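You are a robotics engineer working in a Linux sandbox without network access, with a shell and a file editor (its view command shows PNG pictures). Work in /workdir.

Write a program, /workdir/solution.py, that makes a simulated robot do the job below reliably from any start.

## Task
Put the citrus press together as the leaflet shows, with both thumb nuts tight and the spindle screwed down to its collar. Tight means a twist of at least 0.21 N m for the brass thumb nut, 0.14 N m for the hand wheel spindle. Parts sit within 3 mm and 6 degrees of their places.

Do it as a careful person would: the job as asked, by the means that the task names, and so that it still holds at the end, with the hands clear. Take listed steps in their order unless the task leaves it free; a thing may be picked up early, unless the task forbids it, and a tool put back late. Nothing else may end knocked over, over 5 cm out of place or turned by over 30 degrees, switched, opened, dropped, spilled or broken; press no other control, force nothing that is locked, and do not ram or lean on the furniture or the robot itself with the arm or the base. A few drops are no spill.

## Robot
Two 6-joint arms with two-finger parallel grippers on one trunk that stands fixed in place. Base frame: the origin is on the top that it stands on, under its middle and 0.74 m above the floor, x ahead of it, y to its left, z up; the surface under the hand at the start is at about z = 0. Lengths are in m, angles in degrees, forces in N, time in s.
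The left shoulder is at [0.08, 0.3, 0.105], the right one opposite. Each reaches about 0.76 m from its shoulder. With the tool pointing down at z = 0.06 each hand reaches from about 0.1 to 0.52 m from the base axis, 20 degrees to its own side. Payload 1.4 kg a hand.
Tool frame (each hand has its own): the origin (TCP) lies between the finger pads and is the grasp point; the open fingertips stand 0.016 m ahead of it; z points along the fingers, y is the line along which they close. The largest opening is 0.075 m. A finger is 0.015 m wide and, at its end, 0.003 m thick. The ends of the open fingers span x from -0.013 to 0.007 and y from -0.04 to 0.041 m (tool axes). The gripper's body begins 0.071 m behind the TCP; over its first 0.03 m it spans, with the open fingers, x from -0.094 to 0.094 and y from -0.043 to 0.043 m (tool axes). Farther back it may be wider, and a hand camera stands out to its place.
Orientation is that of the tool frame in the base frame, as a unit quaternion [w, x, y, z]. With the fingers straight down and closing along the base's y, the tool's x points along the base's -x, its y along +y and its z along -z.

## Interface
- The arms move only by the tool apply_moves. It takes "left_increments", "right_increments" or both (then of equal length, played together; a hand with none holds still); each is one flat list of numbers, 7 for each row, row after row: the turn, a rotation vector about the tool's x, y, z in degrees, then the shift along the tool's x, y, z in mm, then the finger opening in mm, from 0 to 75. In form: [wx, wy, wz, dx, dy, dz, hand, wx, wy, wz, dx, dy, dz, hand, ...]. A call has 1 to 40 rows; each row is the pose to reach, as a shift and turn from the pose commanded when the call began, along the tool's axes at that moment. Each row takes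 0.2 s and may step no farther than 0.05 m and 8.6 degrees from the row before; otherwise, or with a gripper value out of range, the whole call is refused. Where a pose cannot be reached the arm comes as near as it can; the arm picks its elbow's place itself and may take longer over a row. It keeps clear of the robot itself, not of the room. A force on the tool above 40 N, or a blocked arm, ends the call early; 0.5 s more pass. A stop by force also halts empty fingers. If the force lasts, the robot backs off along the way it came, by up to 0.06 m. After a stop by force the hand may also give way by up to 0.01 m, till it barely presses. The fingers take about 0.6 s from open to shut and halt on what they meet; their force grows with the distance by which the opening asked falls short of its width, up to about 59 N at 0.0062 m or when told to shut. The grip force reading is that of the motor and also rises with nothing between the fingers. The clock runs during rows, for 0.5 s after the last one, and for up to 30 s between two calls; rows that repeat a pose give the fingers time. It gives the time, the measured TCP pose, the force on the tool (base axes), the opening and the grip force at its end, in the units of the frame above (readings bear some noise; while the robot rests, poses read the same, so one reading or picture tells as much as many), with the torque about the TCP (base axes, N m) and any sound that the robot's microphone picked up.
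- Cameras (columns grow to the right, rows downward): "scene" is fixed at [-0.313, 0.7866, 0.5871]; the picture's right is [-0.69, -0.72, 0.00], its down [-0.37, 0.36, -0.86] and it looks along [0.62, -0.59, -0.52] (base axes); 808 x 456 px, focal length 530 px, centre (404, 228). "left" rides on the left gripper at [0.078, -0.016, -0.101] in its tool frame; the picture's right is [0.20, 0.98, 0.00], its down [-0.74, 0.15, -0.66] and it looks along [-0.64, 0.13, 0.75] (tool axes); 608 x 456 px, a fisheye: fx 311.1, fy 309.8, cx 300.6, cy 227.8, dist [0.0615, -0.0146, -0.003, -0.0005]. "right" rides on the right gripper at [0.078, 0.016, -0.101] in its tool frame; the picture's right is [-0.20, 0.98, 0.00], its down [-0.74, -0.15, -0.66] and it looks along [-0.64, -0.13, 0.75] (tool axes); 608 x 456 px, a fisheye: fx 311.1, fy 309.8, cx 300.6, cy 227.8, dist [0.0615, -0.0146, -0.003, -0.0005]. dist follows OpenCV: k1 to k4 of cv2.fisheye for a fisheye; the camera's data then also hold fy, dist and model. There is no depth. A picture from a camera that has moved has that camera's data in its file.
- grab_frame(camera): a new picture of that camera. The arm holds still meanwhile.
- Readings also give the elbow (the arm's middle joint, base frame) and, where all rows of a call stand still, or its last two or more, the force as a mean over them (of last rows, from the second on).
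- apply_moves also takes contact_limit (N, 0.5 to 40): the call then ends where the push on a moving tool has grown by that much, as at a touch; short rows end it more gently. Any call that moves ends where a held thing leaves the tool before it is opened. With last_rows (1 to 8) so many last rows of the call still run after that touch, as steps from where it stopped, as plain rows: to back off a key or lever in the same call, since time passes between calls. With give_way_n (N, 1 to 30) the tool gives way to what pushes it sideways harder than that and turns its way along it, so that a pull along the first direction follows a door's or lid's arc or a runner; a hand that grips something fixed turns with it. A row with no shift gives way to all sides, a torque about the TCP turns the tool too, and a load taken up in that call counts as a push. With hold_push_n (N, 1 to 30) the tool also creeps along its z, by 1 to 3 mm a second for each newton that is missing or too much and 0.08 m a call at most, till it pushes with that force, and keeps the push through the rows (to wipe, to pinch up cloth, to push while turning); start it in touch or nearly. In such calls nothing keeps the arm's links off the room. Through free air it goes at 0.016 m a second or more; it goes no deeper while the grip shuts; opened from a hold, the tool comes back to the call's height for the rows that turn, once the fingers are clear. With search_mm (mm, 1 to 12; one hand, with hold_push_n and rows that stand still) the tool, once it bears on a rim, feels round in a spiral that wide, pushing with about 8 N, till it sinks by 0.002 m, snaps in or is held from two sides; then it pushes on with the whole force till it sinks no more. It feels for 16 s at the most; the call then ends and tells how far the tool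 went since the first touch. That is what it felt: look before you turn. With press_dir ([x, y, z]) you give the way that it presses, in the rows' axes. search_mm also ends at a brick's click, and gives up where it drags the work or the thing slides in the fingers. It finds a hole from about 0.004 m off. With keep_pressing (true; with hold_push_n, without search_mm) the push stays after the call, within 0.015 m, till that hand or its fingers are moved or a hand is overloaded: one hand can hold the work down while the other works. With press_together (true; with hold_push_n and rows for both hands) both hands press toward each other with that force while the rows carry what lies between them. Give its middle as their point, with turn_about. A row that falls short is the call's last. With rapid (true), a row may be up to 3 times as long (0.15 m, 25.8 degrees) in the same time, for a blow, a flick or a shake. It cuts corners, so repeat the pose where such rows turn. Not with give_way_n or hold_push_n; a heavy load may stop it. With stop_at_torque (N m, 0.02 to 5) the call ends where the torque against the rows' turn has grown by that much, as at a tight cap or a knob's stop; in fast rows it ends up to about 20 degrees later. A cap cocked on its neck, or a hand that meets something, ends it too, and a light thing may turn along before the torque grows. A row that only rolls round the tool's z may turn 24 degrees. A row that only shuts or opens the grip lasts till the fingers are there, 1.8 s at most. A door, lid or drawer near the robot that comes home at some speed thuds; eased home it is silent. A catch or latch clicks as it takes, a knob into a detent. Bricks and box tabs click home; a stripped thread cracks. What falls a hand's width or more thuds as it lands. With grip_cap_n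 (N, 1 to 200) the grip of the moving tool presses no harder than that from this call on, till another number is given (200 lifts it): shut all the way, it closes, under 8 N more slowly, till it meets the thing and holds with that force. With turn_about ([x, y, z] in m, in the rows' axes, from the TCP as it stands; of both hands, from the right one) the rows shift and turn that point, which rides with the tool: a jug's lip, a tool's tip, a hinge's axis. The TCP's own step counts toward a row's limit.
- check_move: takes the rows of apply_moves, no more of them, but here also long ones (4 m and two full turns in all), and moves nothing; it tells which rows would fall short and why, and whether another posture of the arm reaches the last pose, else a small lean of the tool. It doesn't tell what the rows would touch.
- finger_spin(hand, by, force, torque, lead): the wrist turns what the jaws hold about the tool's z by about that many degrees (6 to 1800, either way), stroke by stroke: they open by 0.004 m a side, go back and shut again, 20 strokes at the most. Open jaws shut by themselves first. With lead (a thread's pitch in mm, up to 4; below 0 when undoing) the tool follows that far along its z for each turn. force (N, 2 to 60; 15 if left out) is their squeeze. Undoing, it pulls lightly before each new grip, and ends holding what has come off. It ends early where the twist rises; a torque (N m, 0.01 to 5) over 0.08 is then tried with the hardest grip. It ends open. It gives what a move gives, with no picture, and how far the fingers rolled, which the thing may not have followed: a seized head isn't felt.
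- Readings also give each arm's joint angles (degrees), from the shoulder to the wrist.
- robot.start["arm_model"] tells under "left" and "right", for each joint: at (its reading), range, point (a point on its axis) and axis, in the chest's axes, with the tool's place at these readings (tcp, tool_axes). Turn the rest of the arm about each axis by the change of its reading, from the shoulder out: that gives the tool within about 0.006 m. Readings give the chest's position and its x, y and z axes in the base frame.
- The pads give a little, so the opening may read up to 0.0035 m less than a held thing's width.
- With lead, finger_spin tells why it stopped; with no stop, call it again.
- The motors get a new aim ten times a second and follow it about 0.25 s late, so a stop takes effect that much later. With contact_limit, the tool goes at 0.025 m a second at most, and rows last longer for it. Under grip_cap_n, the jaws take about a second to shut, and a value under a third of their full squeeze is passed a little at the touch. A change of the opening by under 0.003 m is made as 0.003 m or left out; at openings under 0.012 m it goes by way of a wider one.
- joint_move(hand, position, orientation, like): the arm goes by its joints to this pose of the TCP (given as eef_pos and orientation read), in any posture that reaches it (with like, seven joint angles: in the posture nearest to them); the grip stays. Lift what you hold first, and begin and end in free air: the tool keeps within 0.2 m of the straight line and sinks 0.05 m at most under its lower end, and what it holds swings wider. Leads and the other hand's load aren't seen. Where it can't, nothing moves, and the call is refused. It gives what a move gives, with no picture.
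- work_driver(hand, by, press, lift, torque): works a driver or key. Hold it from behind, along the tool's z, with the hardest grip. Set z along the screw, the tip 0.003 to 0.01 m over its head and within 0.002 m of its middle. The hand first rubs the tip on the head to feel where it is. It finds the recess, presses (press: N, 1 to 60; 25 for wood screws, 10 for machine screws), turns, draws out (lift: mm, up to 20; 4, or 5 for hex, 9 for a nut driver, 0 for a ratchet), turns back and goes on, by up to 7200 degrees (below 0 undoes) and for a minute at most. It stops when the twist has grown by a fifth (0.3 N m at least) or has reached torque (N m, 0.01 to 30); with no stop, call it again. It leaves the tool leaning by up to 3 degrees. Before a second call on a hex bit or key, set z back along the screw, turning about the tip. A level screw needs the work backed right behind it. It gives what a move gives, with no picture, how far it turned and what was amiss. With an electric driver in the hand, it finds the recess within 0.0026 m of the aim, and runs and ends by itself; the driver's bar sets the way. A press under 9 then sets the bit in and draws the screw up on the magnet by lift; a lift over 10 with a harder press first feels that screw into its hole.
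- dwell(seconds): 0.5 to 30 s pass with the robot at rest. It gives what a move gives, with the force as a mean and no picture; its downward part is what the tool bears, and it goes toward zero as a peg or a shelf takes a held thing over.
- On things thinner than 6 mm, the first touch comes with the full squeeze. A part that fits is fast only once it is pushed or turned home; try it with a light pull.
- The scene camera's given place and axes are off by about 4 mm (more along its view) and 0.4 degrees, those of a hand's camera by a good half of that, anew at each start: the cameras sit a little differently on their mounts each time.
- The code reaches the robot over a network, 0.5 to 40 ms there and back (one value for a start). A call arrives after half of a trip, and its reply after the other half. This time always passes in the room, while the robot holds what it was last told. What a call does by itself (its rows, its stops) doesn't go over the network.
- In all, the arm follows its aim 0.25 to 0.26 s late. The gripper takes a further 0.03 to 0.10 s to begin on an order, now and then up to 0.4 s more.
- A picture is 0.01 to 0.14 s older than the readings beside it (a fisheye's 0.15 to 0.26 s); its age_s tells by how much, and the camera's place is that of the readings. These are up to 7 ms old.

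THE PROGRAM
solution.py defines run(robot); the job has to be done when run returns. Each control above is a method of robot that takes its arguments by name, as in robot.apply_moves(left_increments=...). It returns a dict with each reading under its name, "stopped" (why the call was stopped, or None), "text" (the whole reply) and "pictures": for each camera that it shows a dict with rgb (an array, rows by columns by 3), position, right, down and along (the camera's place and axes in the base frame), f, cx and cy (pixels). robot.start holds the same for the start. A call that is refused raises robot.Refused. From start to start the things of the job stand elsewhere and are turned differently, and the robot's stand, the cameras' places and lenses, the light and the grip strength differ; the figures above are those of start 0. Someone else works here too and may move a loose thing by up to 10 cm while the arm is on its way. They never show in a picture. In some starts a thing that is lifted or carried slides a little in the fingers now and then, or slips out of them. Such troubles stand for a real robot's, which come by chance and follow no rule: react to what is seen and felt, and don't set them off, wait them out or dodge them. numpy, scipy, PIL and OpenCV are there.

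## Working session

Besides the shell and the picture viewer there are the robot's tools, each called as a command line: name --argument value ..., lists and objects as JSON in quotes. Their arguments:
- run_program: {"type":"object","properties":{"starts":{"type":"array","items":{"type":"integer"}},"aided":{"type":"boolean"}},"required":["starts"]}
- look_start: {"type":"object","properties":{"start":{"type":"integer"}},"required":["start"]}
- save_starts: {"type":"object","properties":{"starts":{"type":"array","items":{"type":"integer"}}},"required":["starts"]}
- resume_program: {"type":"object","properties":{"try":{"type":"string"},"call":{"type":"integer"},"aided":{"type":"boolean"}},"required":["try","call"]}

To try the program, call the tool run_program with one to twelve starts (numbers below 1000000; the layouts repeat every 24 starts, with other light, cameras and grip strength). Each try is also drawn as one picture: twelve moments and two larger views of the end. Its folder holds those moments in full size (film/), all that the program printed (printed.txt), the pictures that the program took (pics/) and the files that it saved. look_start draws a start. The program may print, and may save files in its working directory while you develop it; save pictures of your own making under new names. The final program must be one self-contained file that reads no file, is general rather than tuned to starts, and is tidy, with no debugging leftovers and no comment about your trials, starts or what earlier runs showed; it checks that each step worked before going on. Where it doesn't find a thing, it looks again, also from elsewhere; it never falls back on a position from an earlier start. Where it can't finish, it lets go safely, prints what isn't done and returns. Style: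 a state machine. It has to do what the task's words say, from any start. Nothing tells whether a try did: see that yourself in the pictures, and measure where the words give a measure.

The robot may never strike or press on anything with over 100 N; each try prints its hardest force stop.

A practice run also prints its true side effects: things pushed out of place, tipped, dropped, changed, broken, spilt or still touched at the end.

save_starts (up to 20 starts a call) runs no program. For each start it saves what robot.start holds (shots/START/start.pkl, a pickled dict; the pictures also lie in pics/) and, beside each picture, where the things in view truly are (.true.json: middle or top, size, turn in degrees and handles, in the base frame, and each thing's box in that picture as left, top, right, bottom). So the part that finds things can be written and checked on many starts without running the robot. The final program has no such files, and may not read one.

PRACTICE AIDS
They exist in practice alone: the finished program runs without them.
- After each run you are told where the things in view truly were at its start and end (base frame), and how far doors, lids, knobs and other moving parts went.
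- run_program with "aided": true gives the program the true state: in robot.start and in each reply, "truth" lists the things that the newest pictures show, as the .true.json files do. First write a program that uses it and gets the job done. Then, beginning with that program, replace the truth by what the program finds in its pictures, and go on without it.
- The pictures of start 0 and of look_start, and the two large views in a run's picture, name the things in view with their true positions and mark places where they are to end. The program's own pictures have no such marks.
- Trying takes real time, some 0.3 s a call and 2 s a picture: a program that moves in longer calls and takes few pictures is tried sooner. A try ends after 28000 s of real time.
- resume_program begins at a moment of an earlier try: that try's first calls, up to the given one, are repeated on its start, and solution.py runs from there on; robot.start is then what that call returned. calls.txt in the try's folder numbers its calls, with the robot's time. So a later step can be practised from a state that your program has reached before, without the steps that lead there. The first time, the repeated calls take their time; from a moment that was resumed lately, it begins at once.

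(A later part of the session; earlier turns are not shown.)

```bash
cd /workdir && cat src/00_head.py src/20_parts.py src/30_arm.py
```

```text
"""Put the citrus press together with two arms.

The program is a state machine (class Job, at the end). It rests on three layers:

* Scene: a Kalman filter over the arms' calibration and the pose of every part. It is fed by
  fitting the parts' outlines to the edges in the hand cameras' pictures.
* Planner: grasps, viewpoints and routes that keep clear of everything in the scene.
* Rig: motion with allowance for the joints' friction, and pictures.

Lengths are in mm and angles in degrees. Poses are 4 x 4 matrices. A twist is a rotation vector
followed by a shift.
"""
from dataclasses import dataclass, field
from functools import lru_cache

import cv2
import numpy as np
from scipy.ndimage import distance_transform_edt
from scipy.sparse.csgraph import dijkstra
from scipy.spatial import ConvexHull
from scipy.spatial.transform import Rotation

cv2.setNumThreads(1)
RANDOM = np.random.default_rng(0)


class Setback(Exception):
    """A step did not work; the state machine decides how to go on."""


# ---------------------------------------------------------------------------------------------
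# The parts. Each has its origin in the middle of its underside, with z up as it is fitted.
# ---------------------------------------------------------------------------------------------
POST = 72.0  # the posts stand this far to either side of the base's middle
POST_THREAD, POST_TOP = 226.0, 241.0


def pointing(azimuth, tilt):
    """Tool orientation with the fingers tilted from straight down toward an azimuth."""
    return turn(Z, azimuth) @ turn(Y, 180 - np.asarray(tilt, float))


@dataclass(eq=False)
class Hold:
    """A way to hold a part: the tool's pose in the part's axes, and the width between the fingers."""
    tool: np.ndarray
    width: float
    drawback: float


def pinches(width, floors, tilts, places=(shift(),), drawback=0.0):
    """Holds that lean toward the x axis of each place, with the fingertips down to each floor."""
    sines, cosines = np.sin(np.radians(tilts)), np.cos(np.radians(tilts))
    return [Hold(place @ shift(4.5 * sin, 0, floor + 7 * cos + 8 * abs(sin)) @ pointing(0, tilt) @ shift(1, 0, -9),
                 width, drawback + abs(tilt) / 30)
            for place in places for floor in floors for tilt, sin, cos in zip(tilts, sines, cosines)]


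@dataclass(eq=False)
class Kind:
    name: str
    shape: Shape
    period: float = 0  # it looks the same after this turn about z; 0 if it is round
    colour: str = 'steel'
    patch: tuple = (0, 0, 0)  # a point of the part near which that colour shows from above
    holds: list = ()
    rests: list = field(default_factory=lambda: [shift()])  # how it may lie on the table
    agreement: float = 0.3  # at least this share of its outline meets edges in a picture that shows it

    def turns(self):
        """The turns about z that make no difference."""
        return turn(Z, np.arange(0, 360, self.period or 7.5))


def post(x):
    return Lathe([(0, 16), (8.9, 16), (8.9, 112), (4.95, 112), (4.95, POST_THREAD), (3.5, POST_THREAD),
                  (3.5, POST_TOP), (0, POST_TOP)], x)


STEEP, LEANING = range(-20, 41, 10), (0, 10, 20, 26, 32, 38, 44, 52, 60, 68)
BASE = Kind('base', Shape(box((-95, 95), (-60, 60), (0, 16)), tube(32.4, 28.9, 16, 20.4), post(POST), post(-POST)),
            180, 'green', (0, 0, 16))
CUP = Kind('cup', Shape(Lathe([(0, 0), (25.6, 0), (29, 50), (26.8, 50), (23.6, 2), (0, 2)])),
           holds=pinches(56, [30], STEEP))
SIEVE = Kind('sieve', Shape(Lathe([(0, 0), (18.8, 0), (26.5, 14), (29.5, 14), (29.5, 26), (26.3, 26), (16.4, 2.6),
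                                   (0, 2.6)])), 0, 'yellow', (0, 0, 20), pinches(59, [16], STEEP))
CRADLE = Kind('cradle', Shape(tube(39.8, 32, 0, 12), tube(12.7, 5.4, 0, 12, POST), tube(12.7, 5.4, 0, 12, -POST),
                              box((38, 61), (-7.9, 7.9), (1, 11.4)), box((-61, -38), (-7.9, 7.9), (1, 11.4))), 180,
              holds=pinches(8, [2.5], LEANING, [turn(Z, around) @ shift(35.6) @ turn(Z, side)
                                                for around in range(45, 136, 15) for side in (90, -90)]))
FUNNEL = Kind('funnel', Shape(Lathe([(9.8, 0), (13.8, 0), (13.8, 6), (30.5, 22), (30.5, 28), (36, 28), (36, 44),
                                     (33, 44), (33, 31), (27.2, 31), (27.2, 24), (9.8, 7)])),
              holds=pinches(3.5, [33.5], STEEP, shift(y=[34.1, -34.1])))
CONE = Kind('cone', Shape(Lathe([(0, 0), (31.5, 0), (31.5, 2.5), (22.8, 2.5), (22.7, 23.5), (17.4, 33.2), (7.8, 39),
                                 (0, 41)], smooth=(4, 5, 6))), 0, 'orange', (0, 0, 20), pinches(45, [13.5], STEEP))
DOME = Kind('dome', Shape(Lathe([(0, 0), (30.7, 0), (30.7, 25.3), (27.1, 32.9), (22.4, 39.6), (9.8, 45.5), (9.7, 58),
                                 (0, 58)], smooth=(2, 3, 4))), holds=pinches(19.6, [46], STEEP))
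SLEEVE = Kind('sleeve', Shape(tube(9.1, 5.2, 0, 90)), 0, 'black', (0, 0, 50), pinches(18.2, [36, 58], range(30, 66, 5)))
YOKE = Kind('yoke', Shape(tube(17, 5.9, 0, 14), tube(12.6, 5.3, 0, 14, POST), tube(12.6, 5.3, 0, 14, -POST),
                          box((14, 62), (-8, 8), (1, 13.5)), box((-62, -14), (-8, 8), (1, 13.5))),
            180, 'green', (0, 0, 12),
            pinches(34, [2.5], LEANING, turn(Z, [-29, -15, 0, 15, 29]), 1)
            + pinches(16, [2.5], LEANING, shift([-36, 36]), 1.5)
            + pinches(25, [2.5], LEANING, [shift(x) @ turn(Z, skew) for x in (-POST, POST) for skew in (-20, 0, 20)], 9))
NUT = Kind('nut', Shape(Lathe([(3.9, 0), (8.5, 0), (8.5, 5.2), (13.9, 5.2), (13.9, 15.6), (3.9, 15.6)])),
           0, 'brass', (0, 0, 12), pinches(28, [4.5], LEANING))
SPINDLE = Kind('spindle', Shape(Lathe([(0, 0), (4.1, 0), (5.3, 6), (5.3, 38), (11, 38), (11, 43), (5.9, 43), (5.9, 62.8),
                                       (24, 62.8), (24, 77.4), (0, 77.4)], smooth=(2, 8, 9))),
               0, 'black', (0, 0, 69),
               pinches(48, [58], range(36, 101, 8))
               + [Hold(shift(23, 0, 70) @ turn(Y, -90) @ turn(Z, roll), 15.5, 0) for roll in (90, -90)],
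               [shift(z=3.9) @ turn(Y, 72)], 0.27)
BOARD = Kind('peg board', Shape(box((-85, 85), (-28, 28), (0, 9.6)), box((35, 75), (-20, 20), (9.6, 50))),
             360, 'beech', (55, 0, 48))
PEGS = shift([-62, -10], 0, 9.6)  # where the sleeves stand on the board
PERCHES = {YOKE: shift(55, 0, 50), NUT: shift(64, 9, 50)}  # where these can rest on the board's block
LEAFLET = Kind('leaflet', Shape(  # a wedge, with the green plan that is printed on its front
    Block([(x, y, z) for x in (-210, 210) for y, z in ((-96, 0), (40, 265), (96, 0))]),
    Block([(x, y + depth, z) for x in (66, 176) for y, z in ((-91.4, 9), (-60.1, 70)) for depth in (-0.5, 4)])),
    360, 'green', (84, -85, 22))


@dataclass
class Thread:
    pitch: float
    twist: float  # N m that make it tight
    grip: float  # N with which the pads slip at about twice that twist


@dataclass(eq=False)
class Step:
    """A step of the leaflet: a part and its seat, in the base's axes."""
    kind: Kind
    seat: np.ndarray
    narrows: tuple  # the heights at which it has to find its way in, from the top down
    play: float  # how far to the side it may be there
    thread: Thread = None


STEPS = [Step(CUP, shift(z=18), (20.4,), 3),
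         Step(SIEVE, shift(z=54), (68,), 4),
         Step(CRADLE, shift(z=112), (POST_TOP, POST_THREAD), 1.8),
         Step(FUNNEL, shift(z=96), (124,), 4),
         Step(CONE, shift(z=127), (140,), 1.5),
         Step(DOME, shift(z=130), (168,), 4),
         *(Step(SLEEVE, shift(x, 0, 124), (POST_TOP, POST_THREAD), 1.6) for x in (POST, -POST)),
         Step(YOKE, shift(z=214), (POST_TOP, POST_THREAD), 1.7),
         *(Step(NUT, shift(x, 0, 228), (POST_TOP,), 1, Thread(1.25, 0.21, 200)) for x in (POST, -POST)),
         Step(SPINDLE, shift(z=190), (228,), 2, Thread(3, 0.14, 22))]


# ---------------------------------------------------------------------------------------------
# The arms: kinematics, calibration and bulk
# ---------------------------------------------------------------------------------------------
UPPER_ARM, FOREARM, FOREARM_RISE, WRIST_LINK = 264.0, 245.0, 60.0, 74.0
WRIST_TO_TOOL = turn(Y, 90) @ shift(44, 0, 166.3)
JOINT_AXES = (Z, Y, Y, Y, Z, X)
STIFFNESS = np.radians([80, 80, 80, 10, 10, 10])  # N m per degree
FRICTION = np.array([0.3, 0.6, 0.45, 0.65, 0.45, 0.35])  # degrees by which a moving joint trails
LINK_MASSES = ((1, 1.4, (0, 0, 132)), (2, 0.9, (147, 0, 91)), (3, 0.45, (74, 0, 50)), (4, 0.4, (0, 0, 0)),
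               (5, 0.55, (70, 0, -8)))  # link, kg, centre

# What is calibrated for each arm, with its expected value and spread: each joint's zero, its sag
# per N m, its backlash, its passing error, and the twists of the arm's foot and of the camera.
ZERO, SAG, BACKLASH, PASSING, FOOT, MOUNT = (slice(i, i + 6) for i in range(0, 36, 6))
CALIBRATION, CALIBRATION_SPREAD = np.array([
    [(0, 0, 0, 0, 0, 0), (0.6, 0.7, 0.7, 2.8, 2.3, 2.8)],
    [(0.08, 0.05, 0.03, 0.24, 0.10, 0.03), (0.04, 0.02, 0.02, 0.08, 0.05, 0.03)],
    [(0.09, 0.06, 0, 0.05, 0.17, 0.07), (0.04, 0.04, 0.01, 0.08, 0.04, 0.04)],
    [(0, 0, 0, 0, 0, 0), (0.08, 0.06, 0.06, 0.12, 0.12, 0.12)],
    [(0, -1, 0, 0, 0, -1.5), (0.3, 0.45, 0.2, 10, 5, 2.5)],
    [(0, 0, 0, 0, 0, 0), (0.25, 0.25, 0.25, 2, 2, 2)]]).transpose(1, 0, 2).reshape(2, -1)

OPEN = 75.0
FINGER_BALLS = np.array([(4.5, 1, 13.5, 2.5), (-5.5, 1, 13.5, 2.5), (1, 1, 4, 5), (-8, 1, 4, 5), (0, 4, -10, 7),
                         (-12, 4, -10, 7), (-23, 4, -12, 6), (-2, 9, -28, 10), (-20, 9, -28, 10), (-37, 8, -30, 9),
                         (-5, 12, -48, 13), (-28, 12, -48, 13), (-52, 12, -50, 13), (-76, 12, -58, 13),
                         (-5, 12, -66, 13)], float)
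FINGER_SHAPE = Shape(
    Block([(x, y, 17) for x in (8.5, -9) for y in (-1, 4.5)] + [(x, y, -15) for x in (8.5, -40) for y in (-1, 8.5)]),
    Block([(x, y, -15) for x in (8.5, -40) for y in (-1, 8.5)]
          + [(x, y, z) for x in (8.5, -80) for y in (-1, 25.5) for z in (-55, -74)]))
PALM_SHAPE = Shape(box((-94, 9), (-48, 48), (-100, -63)))
LINK_BALLS = {3: [(74, 0, 65, 37), (39, 0, 45, 30), (0, 0, 0, 40)],
              2: [(x, 0, 60, 38) for x in (200, 160, 120, 80)] + [(30, 0, 40, 55), (0, 0, 0, 55)],
              1: [(0, 0, z, 42) for z in (200, 150, 100, 50)]}


def link_poses(root, q):
    """Poses of the six links and of the tool, for joint angles q (... x 6)."""
    offsets = (shift(), shift(20), shift(z=UPPER_ARM) @ turn(Y, -90), shift(FOREARM, 0, FOREARM_RISE),
               shift(WRIST_LINK), shift())
    poses = [root]
    for joint, (offset, axis) in enumerate(zip(offsets, JOINT_AXES)):
        poses.append(poses[-1] @ offset @ turn(axis, q[..., joint]))
    return poses[1:] + [poses[-1] @ WRIST_TO_TOOL]


def joint_angles(root, tool):
    """The joint angles that give a tool pose (or each of an array); NaN where out of reach."""
    wrist = inverse(root) @ tool @ inverse(WRIST_TO_TOOL)
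    swing = heading(wrist[..., :3, 3])
    wrist = turn(Z, -swing) @ wrist
    pitch = np.arctan2(-wrist[..., 2, 0], wrist[..., 0, 0])
    out = wrist[..., 0, 3] - 20 - WRIST_LINK * np.cos(pitch)
    up = wrist[..., 2, 3] + WRIST_LINK * np.sin(pitch)
    forearm = np.hypot(FOREARM, FOREARM_RISE)
    bend = (out ** 2 + up ** 2 - UPPER_ARM ** 2 - forearm ** 2) / (2 * UPPER_ARM * forearm)
    bend = np.arccos(np.where(np.abs(bend) <= 1, bend, np.nan))
    shoulder = np.arctan2(out, up) - np.arctan2(forearm * np.sin(bend), UPPER_ARM + forearm * np.cos(bend))
    elbow = bend + np.arctan2(FOREARM_RISE, FOREARM)
    return np.degrees(np.stack([np.radians(swing), shoulder, elbow, pitch - shoulder - elbow + np.pi / 2,
                                np.arcsin(np.clip(wrist[..., 1, 0], -1, 1)),
                                np.arctan2(-wrist[..., 1, 2], wrist[..., 1, 1])], -1))


def joint_twists(links):
    """The twist in the base frame (6 x 6) that one degree of each joint gives."""
    return np.array([adjoint(link)[:, axis] for link, axis in zip(links, JOINT_AXES)]).T


def weight_torques(links):
    """The torque (N m) with which the arm's own weight loads each joint."""
    torques = np.zeros(links[0].shape[:-2] + (6,))
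    for link, mass, centre in LINK_MASSES:
        centre = carry(links[link], [centre])[..., 0, :]
        for joint in range(1, link + 1):
            moment = np.cross(centre - links[joint][..., :3, 3], [0, 0, -0.00981 * mass])
            torques[..., joint] += (moment * links[joint][..., :3, JOINT_AXES[joint]]).sum(-1)
    return torques


def camera_pose(picture):
    axes = np.array([picture['right'], picture['down'], picture['along']]).T
    return pose_of(Rotation.from_matrix(axes).as_matrix(), 1000 * np.asarray(picture['position']))


class Lens:
    """A hand camera's fisheye."""

    def __init__(self, picture):
        self.focal = np.array([picture['f'], picture['fy']])
        self.centre = np.array([picture['cx'], picture['cy']])
        self.distortion = np.r_[picture['dist'][::-1], 1]
        self.size = np.array(picture['rgb'].shape[1::-1])

    def pixels(self, points):
        """Where points, given in the camera's axes, show in the picture."""
        across = np.hypot(points[..., 0], points[..., 1]) + 1e-9
        angle = np.arctan2(across, points[..., 2])
        radius = angle * np.polyval(self.distortion, np.minimum(angle ** 2, 1.8))
        return points[..., :2] * (radius / across)[..., None] * self.focal + self.centre

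    def covers(self, pixels):
        return ((pixels > 4) & (pixels < self.size - 5)).all(-1) & (length(pixels - self.centre) < 0.57 * self.size[0])


class Arm:
    """One arm: its readings, what it was told, and its true pose by the calibration so far.

    Joint angles named q are true ones; `read` and `aim` are as the robot reckons them.
    """

    def __init__(self, name, start, slot):
        self.name, self.side = name, 1 if name == 'left' else -1
        self.slot = slice(slot, slot + len(CALIBRATION))
        self.calibration = CALIBRATION.copy()
        chest = pose_of(np.array(start['chest axes']).T, 1000 * np.array(start['chest position']))
        self.foot = chest @ shift(60, 300 * self.side, -105)
        self.drawn_root = self.foot @ shift(z=105)
        self.limits = np.array([(-135, 135), (-80, 110), (20, 172), (-88, 88), (-84, 84), (-118, 118)], float)
        self.take(start)
        self.aim, self.grip, self.load = self.read.copy(), OPEN, None
        self.ahead = []  # postures that it is about to take
        self.leads = np.array([-FRICTION, FRICTION])  # how far ahead to aim a joint that goes down, or up
        self.lens = Lens(start['pictures'][name])
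        self.drawn_mount = inverse(self.drawn_tool(self.read)) @ camera_pose(start['pictures'][name])
        camera = self.drawn_mount[:3, 3]
        self.hand_balls = np.array([(x, y, -82, 23) for x in (-14, -44, -74) for y in (-24, 24)]
                                   + [(-44, 0, z, 33) for z in (-115, -145, -175)]
                                   + [(x, camera[1] * x / 78, -120 + x / 7, 13) for x in (0, 25, 50)]
                                   + [(*(camera + [6, 0, -7]), 21)])

    def take(self, reply):
        """Take over the readings; the joint angles are refined by the finer reading of the TCP."""
        angles = reply[self.name + '_joint angles']
        read = np.array([-self.side * angles[0], angles[1], angles[3], angles[4], self.side * (angles[5] - 90),
                         -self.side * angles[6]])
        links = link_poses(self.drawn_root, read)
        slopes = (adjoint(shift(*-links[-1][:3, 3])) @ joint_twists(links))[3:]
        missing = 1000 * np.array(reply[self.name + '_eef_pos']) - links[-1][:3, 3]
        self.read = read + slopes.T @ np.linalg.solve(slopes @ slopes.T + np.eye(3), missing)
        self.opening = 1000 * reply[self.name + '_opening']
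        self.force, self.torque = np.array(reply[self.name + '_force']), np.array(reply[self.name + '_ft_torque'])

    def drawn_tool(self, read):
        return link_poses(self.drawn_root, read)[-1]

    def error_terms(self, read, lag):
        """What each joint's zero, sag, backlash and passing error add to its reading."""
        torque = weight_torques(link_poses(self.drawn_root, read)) - STIFFNESS * lag
        return np.stack([np.ones_like(torque), torque, np.tanh(torque / 0.1), np.ones_like(torque)], -2)

    def joint_error(self, read, lag=0.0):
        return (self.error_terms(read, lag) * self.calibration[:FOOT.start].reshape(4, 6)).sum(-2)

    def reading_for(self, q):
        return q - self.joint_error(q - self.calibration[ZERO])

    @property
    def q(self):
        return self.read + self.joint_error(self.read, self.aim - self.read)

    @property
    def root(self):
        return self.foot @ twisted(self.calibration[FOOT]) @ shift(z=105)

    @property
    def mount(self):
        return self.drawn_mount @ twisted(self.calibration[MOUNT])

    def tool(self, q=None):
        return link_poses(self.root, self.q if q is None else q)[-1]

    def solve(self, tool):
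        return joint_angles(self.root, tool)

    def yielding(self, q):
        """By how many degrees the joints must be aimed ahead for the tool to push down with 1 N."""
        links = link_poses(self.root, q)
        return -np.degrees((adjoint(shift(*-links[-1][:3, 3])) @ joint_twists(links))[3 + Z]) / 1000 / STIFFNESS

    def leeway(self, q):
        """How many degrees the nearest joint is from its limit."""
        read = q - self.calibration[ZERO]
        room = np.minimum(np.minimum(read, q + 2) - self.limits[:, 0], self.limits[:, 1] - np.maximum(read, q - 2))
        out = 20 + UPPER_ARM * np.sin(np.radians(q[..., 1])) + FOREARM * np.sin(np.radians(q[..., 1] + q[..., 2]))
        out += WRIST_LINK * np.sin(np.radians(q[..., 1:4].sum(-1))) - FOREARM_RISE * np.cos(np.radians(q[..., 1] + q[..., 2]))
        return np.nan_to_num(np.minimum(room.min(-1), (out - 50) / 4), nan=-90)

    def hand(self, opening):
        """Balls (centre in the tool's axes, and radius) that fill the fingers and the rest of the hand."""
        finger = FINGER_BALLS + [0, opening / 2, 0, 0]
        return np.vstack([finger, finger * [1, -1, 1, 1], self.hand_balls])

    def balls(self, q, opening, load=()):
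        """Centres (n x k x 3) and radii of balls that fill a load, the hand and the arm, in this order."""
        links = link_poses(self.root, np.atleast_2d(q))
        sets = [(links[-1], np.vstack([np.reshape(load, (-1, 4)), self.hand(opening)]))]
        sets += [(links[link], np.array(balls, float)) for link, balls in LINK_BALLS.items()]
        return (np.concatenate([carry(pose, balls[:, :3]) for pose, balls in sets], 1),
                np.concatenate([balls[:, 3] for _, balls in sets]))

    def body_gap(self, q):
        """The gap between the hand and the robot's body as the robot guards it: by its readings, with open fingers."""
        links, hand = link_poses(shift(z=105), np.atleast_2d(q) - self.calibration[ZERO]), self.hand(OPEN)
        x, y, z = np.moveaxis(carry(links[-1], hand[:, :3]), -1, 0)
        across, sideways, up = np.moveaxis(carry(inverse(links[1]) @ links[-1], hand[:, :3]), -1, 0)
        from_middle = np.abs(y + 300 * self.side)
        capsules = ((across, sideways, up, 43), (across, sideways, up - np.clip(up, 0, UPPER_ARM), 35),
                    (x + 60, from_middle, np.maximum(z - 200, 0), 34),
                    (*np.maximum([np.abs(x) - 19, np.abs(from_middle - 300) - 96, z - 51], 0), 12))
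        return (np.min([np.sqrt(a * a + b * b + c * c) - radius for a, b, c, radius in capsules], 0) - hand[:, 3]).min(1)


def hand_shapes(tool, opening):
    """The palm and the fingers as (shape, pose) pairs."""
    return [(PALM_SHAPE, tool), (FINGER_SHAPE, tool @ shift(y=opening / 2)),
            (FINGER_SHAPE, tool @ shift(y=-opening / 2) @ np.diag([1.0, -1, 1, 1]))]
```

```bash
cd /workdir && cat src/60_planner.py src/70_rig.py
```

```text
# ---------------------------------------------------------------------------------------------
# Planning: clearance, routes, grasps and viewpoints
# ---------------------------------------------------------------------------------------------
ROOMY = 30.0  # more clearance than this is no better
# On its way a hand keeps clear of the height of what has not been found yet, or may have been moved.
TALLEST, SLEEVE_TOPS, CRUISE = 265.0, 100.0, 48.0
LIFT = 72.0  # a part is lifted and lowered straight by this much
SWING_ROOM = 12.0  # the fingers open this much wider to swing back round a threaded part
JOINT_COST = np.array([1.3, 1.3, 1.3, 0.8, 0.7, 0.6])
HIGH = np.array([0, -40, 93, 69, 0, 0], float)  # drawn in, above everything on the table


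@dataclass(eq=False)
class Place:
    """A pose at which a part is taken or set down, and from how far above it goes straight there."""
    world: np.ndarray
    rise: float = LIFT
    holder: Thing = None  # the base, if the place is in the press
    threaded: bool = False


def ball_gaps(centres, radii, other_centres, other_radii):
    squares = (centres ** 2).sum(-1)[..., :, None] + (other_centres ** 2).sum(-1)[..., None, :]
    squares -= 2 * centres @ np.swapaxes(other_centres, -1, -2)
    return (np.sqrt(np.abs(squares)) - radii[:, None] - other_radii).min((-1, -2))


def gape(width):
    """How wide the fingers open round a part."""
    return min(max(width + 9, 17), OPEN)


def load_balls(thing, pose):
    """Balls along the rims and flanks of a thing that lies at that pose in the tool."""
    points, _ = thing.kind.shape.edges(np.array([500.0, 0, 0]), 11)
    points = points[np.unique(np.round(points / 9), axis=0, return_index=True)[1]]
    return np.c_[carry(pose, points), np.full(len(points), 2)]


class Planner:
    def __init__(self, scene):
        self.scene, self.floor = scene, TALLEST
        self.shunned = []  # arms and tool poses with which something has gone wrong

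    def clearance(self, arm, q, opening, load=(), ignore=(), floor=None, alone=False):
        """The least gap (mm) that the arm has in each posture.

        With a floor, the hand has to keep above that height; without, the fingertips and the load
        may go down to the table. With `alone` the other arm is left out.
        """
        reachable, q = np.atleast_1d(arm.leeway(q)) > 0, np.nan_to_num(q)
        centres, radii = arm.balls(q, opening, load)
        count, fingers = len(load), 2 * len(FINGER_BALLS)
        hand = count + fingers + len(arm.hand_balls)
        gaps = centres[..., 2] - radii - (floor or 0)
        gaps[:, -len(LINK_BALLS[1]):] = ROOMY
        if floor is None:
            gaps[:, :count] = ROOMY
            gaps[:, count:count + fingers] += np.tile(np.clip(FINGER_BALLS[:, 2] + 25, 0, ROOMY), 2)
        to_wall = (self.scene.walls[:, 3] - centres @ self.scene.walls[:, :3].T).min(-1) - radii
        gaps = np.minimum(gaps, np.minimum(to_wall, 6 + 14 * to_wall / SILL))
        things = [thing for thing in self.scene.known() if thing not in ignore and thing.holder is not arm]
        for index, (shape, pose) in enumerate(self.scene.fixtures + [(thing.kind.shape, thing.world()) for thing in things]):
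            near = length(centres - carry(pose, [shape.middle])[0]) < shape.size + radii + ROOMY
            if index < len(self.scene.fixtures):
                near[:, -len(LINK_BALLS[1]):] = False
            if near.any():
                gap = shape.gap(carry(inverse(pose), centres[near])) - np.broadcast_to(radii, near.shape)[near]
                gaps[near] = np.minimum(gaps[near], np.where(gap < 45 - radii[near.nonzero()[1]], gap, ROOMY))
        upper = slice(-len(LINK_BALLS[1]) - 2, None)
        least = np.minimum(gaps.min(1), ball_gaps(centres[:, :hand], radii[:hand], centres[:, upper], radii[upper]))
        least = np.minimum(least, 2 * arm.body_gap(q) - 15)
        if not alone:
            other = self.scene.other(arm)
            other_centres, other_radii = other.balls(np.vstack([other.q, *other.ahead]), OPEN)
            for posture in other_centres:
                least = np.minimum(least, ball_gaps(centres, radii, posture, other_radii) - 18)
        return np.where(reachable, np.minimum(least, ROOMY), -ROOMY)

    def route(self, arm, goal):
        """Postures that lead to the goal on straight joint moves, by a lazily checked road map; or None."""
        load = load_balls(arm.load, arm.load.pose) if arm.load else ()
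        ends = np.array([np.clip(arm.q, *(arm.limits + arm.calibration[ZERO, None] + [3, -3]).T), goal])

        def room(q):
            return self.clearance(arm, q, arm.opening, load, floor=self.floor)

        end_room = room(ends)

        def passable(a, b, margin):
            q = np.linspace(a, b, int(np.abs((b - a) * JOINT_COST).max() / 2) + 2)
            from_ends = np.abs((q[:, None] - ends) * JOINT_COST).max(2)
            return (room(q) >= np.minimum((end_room - 2 + np.maximum(from_ends - 4, 0) / 2).min(1), margin)).all()

        if passable(*ends, 20):
            return [goal]
        high = np.array([HIGH + [end[0], 0, 0, 0, 0, 0] for end in ends])
        nodes = [ends] + [ends + share * (high - ends) for share in (0.25, 0.5, 1)] + [high + [0, -18, 14, 8, 0, 0]]
        nodes += [arm.solve(shift(z=rise) @ arm.tool(ends)) for rise in (40, 90, 150)]
        nodes += [ends - [0, back, 0, 0, 0, 0] for back in (12, 25)]
        for count, margin in ((30, 20), (100, 20), (150, 12)):
            between = RANDOM.uniform(size=(count, 1))
            lifted = RANDOM.uniform(size=(count, 1))
            nodes.append((1 - lifted) * (ends[0] + between * (ends[1] - ends[0])) + lifted * (high[0] + between * (high[1] - high[0]))
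                         + RANDOM.normal(size=(count, 6)) * np.sqrt(count) * [1.5, 2, 2, 2, 2, 3])
            stops = np.vstack(nodes)
            stops = np.vstack([ends, stops[2:][room(stops[2:]) > margin - 5]])
            cost = length((stops[:, None] - stops) * JOINT_COST) + 15
            checked = set()
            for _ in range(150):
                distance, before = dijkstra(cost, indices=1, return_predecessors=True)
                if distance[0] > 5000:
                    break
                path = [0]
                while path[-1] != 1:
                    path.append(before[path[-1]])
                for a, b in zip(path, path[1:]):
                    if (a, b) not in checked and not passable(stops[a], stops[b], margin):
                        cost[a, b] = cost[b, a] = 1e4
                        break
                    checked.add((a, b))
                else:
                    return list(stops[path[1:]])
        return None

    def viewpoint(self, arm, points, distances=(150, 260), avoid=(), elevations=(25, 85), subjects=(), unlike=()):
        """A posture from which the arm's camera sees the points well, across the directions to avoid."""
        scene, middle, count = self.scene, np.mean(points, 0), 1500
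        distance = RANDOM.uniform(*distances, count)
        toward = heading(middle - arm.foot[:3, 3]) + RANDOM.uniform(-110, 110, count)
        sight = pointing(toward, 90 - RANDOM.uniform(*elevations, count))
        ahead = turn(Y, RANDOM.uniform(10, 34, count)) @ turn(X, RANDOM.uniform(-18, 18, count))
        tools = sight @ turn(Z, RANDOM.uniform(-40, 40, count)) @ ahead
        eyes = middle - distance[:, None] * sight[:, :3, Z]
        tools[:, :3, 3] = eyes - tools[:, :3, :3] @ arm.mount[:3, 3]
        q = arm.solve(tools)
        worth = -distance / 150 - length(np.nan_to_num(q - arm.q) * JOINT_COST) / 300
        for direction in avoid:
            worth += 2 * np.minimum(length(np.cross(sight[:, :3, Z], unit(direction))), 0.85)
        if len(unlike):
            worth += length(np.nan_to_num(q[:, None] - unlike)).min(1) / 20
        chosen = np.flatnonzero(arm.leeway(q) > 4)
        chosen = chosen[np.argsort(-worth[chosen])[:250]]
        if len(chosen):
            chosen = chosen[self.clearance(arm, q[chosen], arm.opening, floor=self.floor) > 18][:40]
        screens = [thing for thing in scene.known() if thing not in subjects]
        for index in chosen:
            view = View(arm, scene.other(arm), q=q[index])
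            shown = view.lens.covers(view.lens.pixels(carry(inverse(view.camera()), points)))
            hidden = (~shown | scene.hidden(view, points, screens)).mean()
            worth[index] -= 4 * hidden + 10 * (hidden > 0.7)
        chosen = chosen[worth[chosen] > -8]
        return q[chosen[worth[chosen].argmax()]] if len(chosen) else None

    def sight_lines(self, view, points):
        """How well a view shows each of some points on the table."""
        camera = view.camera()
        worth = sight_worth(view.lens, camera, points)
        shown = worth > 0
        worth[shown] *= ~self.scene.hidden(view, points[shown], self.scene.known())
        return worth

    def vantage(self, arm, points, wanted):
        """The posture that shows the most of the wanted points on the table."""
        q = RANDOM.uniform((-125, -55, 25, 10, -75, -112), (125, 50, 135, 85, 75, 112), (6000, 6))
        q = q[(arm.leeway(q) > 4) & (arm.tool(q)[:, Z, 3] > self.floor + 30)][:2500]
        q = q[self.clearance(arm, q, arm.opening, floor=self.floor) > 20][:250]
        if not len(q):
            return None
        some = RANDOM.choice(len(points), 250, p=wanted / wanted.sum())
        cameras = arm.tool(q) @ arm.mount
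        worth = sight_worth(arm.lens, cameras, points[some])
        shown, inside = worth > 0, carry(inverse(cameras), points[some])
        for shape, pose in hand_shapes(inverse(arm.mount), arm.opening):
            worth[shown] *= ~shape.hides(np.linalg.inv(pose)[:3, 3], carry(np.linalg.inv(pose), inside[shown]))
        effort = 1 + length((q - arm.q) * JOINT_COST) / 500
        best = np.argsort(-worth.sum(1) / effort)[:10]
        gains = np.array([self.sight_lines(View(arm, self.scene.other(arm), q=q[i]), points) @ wanted for i in best])
        return q[best[(gains / effort[best]).argmax()]]

    # --- taking and placing ---

    def ease(self, arm, tools, rise, opening, thing):
        """How easily the arm can work at each tool pose, and straight above it; below zero if it cannot."""
        heights = np.linspace(0, rise, int(rise / 35) + 2)
        q = arm.solve(shift(z=heights[:, None]) @ tools)
        leeway = arm.leeway(q).min(0)
        room, reachable = np.zeros(len(tools)), leeway > 1
        if reachable.any():
            gaps = self.clearance(arm, q[:, reachable].reshape(-1, 6), opening, ignore=[thing], alone=True)
            room[reachable] = gaps.reshape(len(heights), -1).min(0)
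        ease = 10 + 14 * np.tanh(room / 12) + 7 * np.tanh(leeway / 6)
        for shunned in (tool for owner, tool in self.shunned if owner is arm):
            alike = (tools[:, :3, :3] * shunned[:3, :3]).sum((1, 2)) > 1 + 2 * np.cos(np.radians(22))
            ease[alike & (length(tools[:, :3, 3] - shunned[:3, 3]) < 60)] *= 0.65
        return np.where(reachable & (room > 1.5), ease, -1)

    def widest(self, arm, tool, rise, thing, width):
        """The widest opening that is of use round a part, as far as there is room for it."""
        q = arm.solve(shift(z=np.linspace(0, rise, 4)) @ tool)
        for opening in np.minimum(width + np.array([20, 14]), OPEN):
            if self.clearance(arm, q, opening, ignore=[thing]).min() >= min(self.clearance(arm, q, gape(width), ignore=[thing]).min(), 6):
                return max(opening, gape(width))
        return gape(width)

    def lane(self, arm, tool, opening, thing=None, hold=None, alone=True):
        """Tool poses on a straight way from a tight place to a roomier one; None if there is none."""
        load = load_balls(thing, inverse(hold)) if thing else ()
        ways = np.vstack([pointing(np.arange(0, 360, 15), tilt)[:, :3, Z] for tilt in (90, 125)] + [(0, 0, 1)])
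        ways = np.vstack([ways, tool[:3, X], -tool[:3, X], -tool[:3, Z]])
        ways = ways[ways[:, Z] > -0.3]

        def room(tools):
            return self.clearance(arm, arm.solve(tools), opening, load, [thing], self.floor, alone)

        first = room(tool[None])[0]
        least, best, most = np.full(len(ways), ROOMY), [], first
        for distance in np.arange(12, 290, 12):
            if most > 19 or not len(ways):
                break
            tools = pose_of(np.eye(3), distance * ways) @ tool
            gaps = room(tools)
            least = np.minimum(least, gaps)
            keep = least > min(first - 1.5, 4)
            choice = np.argmax(np.where(least >= least.max() - 3, np.minimum(gaps, 20) + least / 10, -ROOMY))
            if keep[choice] and gaps[choice] > min(most + 1, 19):
                best, most = [tools[choice]], gaps[choice]
            ways, least = ways[keep], least[keep]
        return best if most > 11 else None

    def options(self, arm, thing, world, rise, holds):
        """For each hold the tool poses (by the part's turns) that have the part at `world`, and their ease."""
        tools = world @ thing.kind.turns() @ np.array([hold.tool for hold in holds])[:, None]
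        ease = np.full(tools.shape[:2], -1.0)
        for width in {hold.width for hold in holds}:
            some = [hold.width == width for hold in holds]
            ease[some] = self.ease(arm, tools[some].reshape(-1, 4, 4), rise, gape(width), thing).reshape(sum(some), -1)
        slant = np.degrees(np.arcsin(np.abs(tools[..., Z, Y])))
        return tools, np.where(ease > 0, ease - slant / 2, ease)

    def swings(self, arm, thing, seat, rise, holds):
        """As `options`, but with how many degrees the hand can swing the part clockwise from each pose."""
        holds = [Hold(hold.tool, hold.width + SWING_ROOM, 0) for hold in holds]
        tools, ease = self.options(arm, thing, seat, rise, holds)
        free = (ease > 0) & (self.options(arm, thing, shift(z=6) @ seat, 0, holds)[1] > 21)
        runs = np.cumprod([np.roll(free, steps, 1) for steps in range(22)], 0).sum(0)
        return tools, 7.5 * (runs - 1)

    def placings(self, arm, thing, goal, holds):
        """The options at a goal; on a thread, the easier the farther the hand can swing."""
        if not goal.threaded:
            return self.options(arm, thing, goal.world, goal.rise, holds)
        tools, spans = self.swings(arm, thing, goal.world, goal.rise, holds)
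        return tools, np.where(spans > 20, 14 + np.minimum(spans, 100) / 7 + spans / 200, -1)

    def accesses(self, arm, thing, hold, tools, ease, rise):
        """Those of the tool poses for a hold that have a lane, the easiest first: each index with its lane."""
        for index in np.argsort(-ease)[:6]:
            if ease[index] > 0:
                lane = self.lane(arm, shift(z=rise) @ tools[index], gape(hold.width), thing, hold.tool)
                if lane is not None:
                    yield index, lane

    def transfer(self, thing, start, goal):
        """The best arm and hold to take a thing from one place to another, with their worth; or None."""
        holds, choices = thing.kind.holds, []
        for arm in self.scene.arms:
            taking = self.options(arm, thing, start.world, start.rise, holds)
            able = np.flatnonzero(taking[1].max(1) > 0)
            if len(able):
                for i, tools, ease in zip(able, *self.placings(arm, thing, goal, [holds[i] for i in able])):
                    worth = min(taking[1][i].max(), ease.max()) + 0.3 * ease.max() - holds[i].drawback
                    if ease.max() > 0:
                        choices.append((worth, arm, holds[i], (taking[0][i], taking[1][i], start.rise), (tools, ease, goal.rise)))
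        for worth, arm, hold, *ends in sorted(choices, key=lambda choice: -choice[0])[:10]:
            if all(any(self.accesses(arm, thing, hold, *end)) for end in ends):
                return worth, arm, hold
        return None

    def spots(self, thing):
        """Free places where a thing can be set down."""
        kind, (board,) = thing.kind, self.scene.all(BOARD)
        others = [other for other in self.scene.known() if other is not thing]
        solids = self.scene.fixtures + [(other.kind.shape, other.world()) for other in others]
        points = load_balls(thing, shift())[:, :3]
        for _ in range(300):
            spot = shift(RANDOM.uniform(100, 520), RANDOM.uniform(-400, 400)) @ turn(Z, RANDOM.uniform(0, 360))
            spot = spot @ kind.rests[0]
            if min(shape.gap(carry(inverse(pose) @ spot, points)).min() for shape, pose in solids) > 22:
                yield Place(spot)
        if kind in PERCHES and board.pose is not None:
            yield from map(Place, board.world() @ PERCHES[kind] @ turn(Z, np.arange(25, 160, 13) if kind.period else [0]))

    def stopover(self, thing, start, goal):
        """The best spot by way of which a thing gets to its goal in two transfers, with its worth; or None."""
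        found = []
        for spot in self.spots(thing):
            if len(found) >= 5 and max(option[0] for option in found) > 29 - len(found):
                break
            second = self.transfer(thing, spot, goal)
            first = second and self.transfer(thing, start, spot)
            if first:
                found.append((min(first[0], second[0]), spot))
        return max(found, key=lambda option: option[0], default=None)

    def best_swing(self, thing, goal):
        """The arm, hold and turn from which a threaded part is turned best, and by how much; or None."""
        holds, choices = thing.kind.holds, []
        for arm in self.scene.arms:
            for hold, tools, spans in zip(holds, *self.swings(arm, thing, goal.world, goal.rise, holds)):
                choices.append((spans.max() - 12 * hold.drawback, arm, hold, tools, spans))
        for _, arm, hold, tools, spans in sorted(choices, key=lambda choice: -choice[0])[:8]:
            if spans.max() > 20 and any(self.accesses(arm, thing, hold, tools, spans - spans.max() + 20, goal.rise)):
                return arm, hold, tools, spans
        return None


# ---------------------------------------------------------------------------------------------
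# Moving and looking
# ---------------------------------------------------------------------------------------------
MAX_ROWS = 40


def row_lengths(tools):
    """The steps between tool poses, as shares of the longest row that is used."""
    steps = twist_of(inverse(tools[:-1]) @ tools[1:])
    return np.maximum(length(steps[:, :3]) / 7.5, length(steps[:, 3:]) / 42)


def easing(count):
    """Shares of a way for about so many rows, with a gentle end."""
    shares = np.arange(1, count + 1) / count
    return np.r_[shares[:-1], 1 - 0.4 / count, 1 - 0.12 / count, 1] if count > 1 else shares


class Rig:
    def __init__(self, robot, scene, planner):
        self.robot, self.scene, self.planner = robot, scene, planner

    def play(self, arm, aims, grip=None, **options):
        """Send rows of joint aims (as the robot reckons them), with one opening for all or one for each.

        Returns why they were cut short, if they were.
        """
        grips = np.broadcast_to(arm.grip if grip is None else np.clip(grip, 0, OPEN), len(aims))
        aims = np.vstack([arm.aim, aims])
        pieces = np.ceil(row_lengths(arm.drawn_tool(aims)) / 1.11).clip(1).astype(int)
        aims = np.vstack([np.linspace(a, b, count + 1)[1:] for a, b, count in zip(aims, aims[1:], pieces)])
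        grips, arm.grip = np.repeat(grips, pieces), float(grips[-1])
        for first in range(0, len(aims), MAX_ROWS):
            batch = aims[first:first + MAX_ROWS]
            rows = twist_of(inverse(arm.drawn_tool(arm.aim)) @ arm.drawn_tool(batch))
            rows = np.c_[rows, grips[first:first + MAX_ROWS]]
            try:
                reply = self.robot.apply_moves(**{arm.name + '_increments': rows.round(4).ravel().tolist()}, **options)
            except self.robot.Refused as refusal:
                raise Setback(f'the move was refused ({refusal})') from None
            for each in self.scene.arms:
                each.take(reply)
            self.scene.moved(arm, arm.read)
            short = next((f'{key}: {reply[key]}' for key in reply if 'out of reach' in key), None)
            if reply['stopped'] or short:
                # A stop sets the aim to the reading; before a row that is out of reach, the aim stays at the last one.
                passed = np.vstack([arm.aim, batch])
                misses = np.abs(passed - arm.read).max(1)
                arm.aim = arm.read.copy() if reply['stopped'] or misses.min() > 1.3 else passed[misses.argmin()]
                return reply['stopped'] or short
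            arm.aim = batch[-1]
        return None

    def must_play(self, arm, aims, grip=None, **options):
        cut = self.play(arm, aims, grip, **options)
        if cut:
            raise Setback(f'the {arm.name} arm was stopped ({cut})')

    def follow(self, arm, stops, grip=None):
        """Go through postures on straight joint moves, easing in and out of each."""
        aims, here = [], arm.aim
        for stop in stops:
            line = np.linspace(here, arm.reading_for(stop) + arm.leads.mean(0), 60)
            steps = np.maximum(row_lengths(arm.drawn_tool(line)), np.abs(line[1] - line[0]).max() / 9) + 1e-6
            covered = np.r_[0, np.cumsum(steps)]
            count = int(np.ceil(covered[-1] + 1.2))
            speeds = np.minimum(1, 0.4 * np.minimum(np.arange(count) + 1, count - np.arange(count)))
            shares = np.interp(np.cumsum(speeds) / speeds.sum() * covered[-1], covered, np.linspace(0, 1, len(line)))
            aims.append(here + shares[:, None] * (line[-1] - here))
            here = line[-1]
        self.must_play(arm, np.vstack(aims + [here]), grip)

    def travel(self, arm, goal, grip=None):
        """Take an arm to a posture, if there is a free way. Returns whether there is."""
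        stops = self.planner.route(arm, goal)
        if stops:
            self.follow(arm, stops, grip)
        return bool(stops)

    def rise(self, arm):
        """Lift a hand straight up out of whatever is round it, tilting it no more than it must."""
        tool, stops = arm.tool(), []
        out = turn(Z, heading(tool[:3, 3] - arm.foot[:3, 3]))
        tools = out @ turn(Y, -np.arange(0.0, 50)) @ inverse(out) @ tool
        for height in np.arange(tool[Z, 3] + 25, TALLEST + 65, 25):
            tools[:, :3, 3] = [*tool[:2, 3], height]
            q = arm.solve(tools)
            stops.append(q[np.argmax(arm.leeway(q) > 2)])
        self.must_play(arm, arm.reading_for(np.array(stops)))
        self.follow(arm, [HIGH + [arm.q[0], 0, 0, 0, 0, 0]])

    def park(self, arm):
        """Draw an arm in, high up and turned a little outward."""
        parked = HIGH + [35 * arm.side, 0, 0, 0, 0, 0]
        if np.abs(arm.q - parked).max() > 8 and not self.travel(arm, parked):
            print(f'The {arm.name} arm finds no free way to draw in.')

    def slide(self, arm, tools, pace=10.0, **manner):
        """Move the tool on straight lines through poses, by `pace` mm a row; the manner is that of `lead`."""
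        path = [arm.tool()]
        for index, tool in enumerate(tools):
            start, way = path[-1], twist_of(inverse(path[-1]) @ tool)
            count = int(np.ceil(max(length(way[3:]) / pace, length(way[:3]) / min(0.7 * pace, 7), 0.1)))
            shares = easing(count) if index == len(tools) - 1 else np.arange(1, count + 1) / count
            path += list(start @ twisted(shares[:, None] * way))
        return self.lead(arm, np.array(path[1:]), **manner)

    def lead(self, arm, tools, push=None, grip=None, relax=True, **options):
        """Go through tool poses, one a row, with each joint aimed ahead by its friction.

        A new opening is taken up before the move. With a push (N, downward) the tool is taken to
        touch something; without, the joints' leads are corrected by how well they arrive.
        """
        q = arm.solve(tools)
        if (arm.leeway(q) < -1.5).any():
            raise Setback(f'the {arm.name} arm cannot reach there')
        reads, middle = np.vstack([arm.read, arm.reading_for(q)]), arm.leads.mean(0)
        reached, ways = arm.read, [np.zeros(6)]
        for read in reads[1:]:
            moving = np.abs(read - reached) > 0.035
            ways.append(np.where(moving, np.sign(read - reached), ways[-1]))
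            reached = np.where(moving, read, reached)
        aims = reads[1:] + middle + np.array(ways[1:]) * (arm.leads[1] - middle)
        aims = np.vstack([aims, aims[-1], reads[-1] + middle if relax else aims[-1]])
        if push:
            aims += push * arm.yielding(q[-1]) * np.minimum(np.arange(1, len(aims) + 1) / 3, 1)[:, None]
        if grip is not None:
            aims = np.vstack([np.tile(arm.read + middle, (3, 1)), aims])
            grip = np.r_[arm.grip, np.full(len(aims) - 1, grip)]
        cut = self.play(arm, np.clip(aims, *(arm.limits + [-1.5, 1.5]).T), grip, **options)
        if push is None and not cut:
            change = np.clip(0.7 * (reads[-1] - arm.read), -0.3, 0.3) * np.abs(ways[-1])
            arm.leads += change * (0.6 + 0.4 * ways[-1] * [[-1], [1]])
            middle, half = arm.leads.mean(0), np.clip((arm.leads[1] - arm.leads[0]) / 2, 0.4 * FRICTION, 1.8 * FRICTION)
            arm.leads = np.clip(middle, -2.5, 2.5) + half * [[-1], [1]]
        return cut

    def glide(self, arm, tools, pace=14.0, **manner):
        """Slide, where nothing should stop the arm."""
        cut = self.slide(arm, tools, pace, **manner) if len(tools) else None
        if cut:
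            raise Setback(f'the {arm.name} arm was stopped ({cut})')

    def settle(self, arm, tool, points, tolerance):
        """Nudge the tool till some points (in its axes) are where that pose has them, above all sideways.

        Returns by how much they still miss.
        """
        for nudges in range(6):
            miss = length((carry(arm.tool(), points) - carry(tool, points)) * [1, 1, 0.4]).max()
            if miss < tolerance * (1 + 0.15 * nudges) or nudges == 5:
                return miss
            self.glide(arm, [tool], 5)

    def shut(self, arm, force):
        self.must_play(arm, [arm.aim] * 3, 0, grip_cap_n=force)

    def open(self, arm, opening):
        """Take the strain off the arm, then open the fingers."""
        if self.play(arm, [arm.read + arm.leads.mean(0)] * 4, [arm.grip, arm.grip, opening, opening]):
            self.play(arm, [arm.aim] * 3, opening)

    def look(self, arm):
        picture = self.robot.grab_frame(camera=arm.name)['pictures'][arm.name]
        return View(arm, self.scene.other(arm), picture['rgb'])
```

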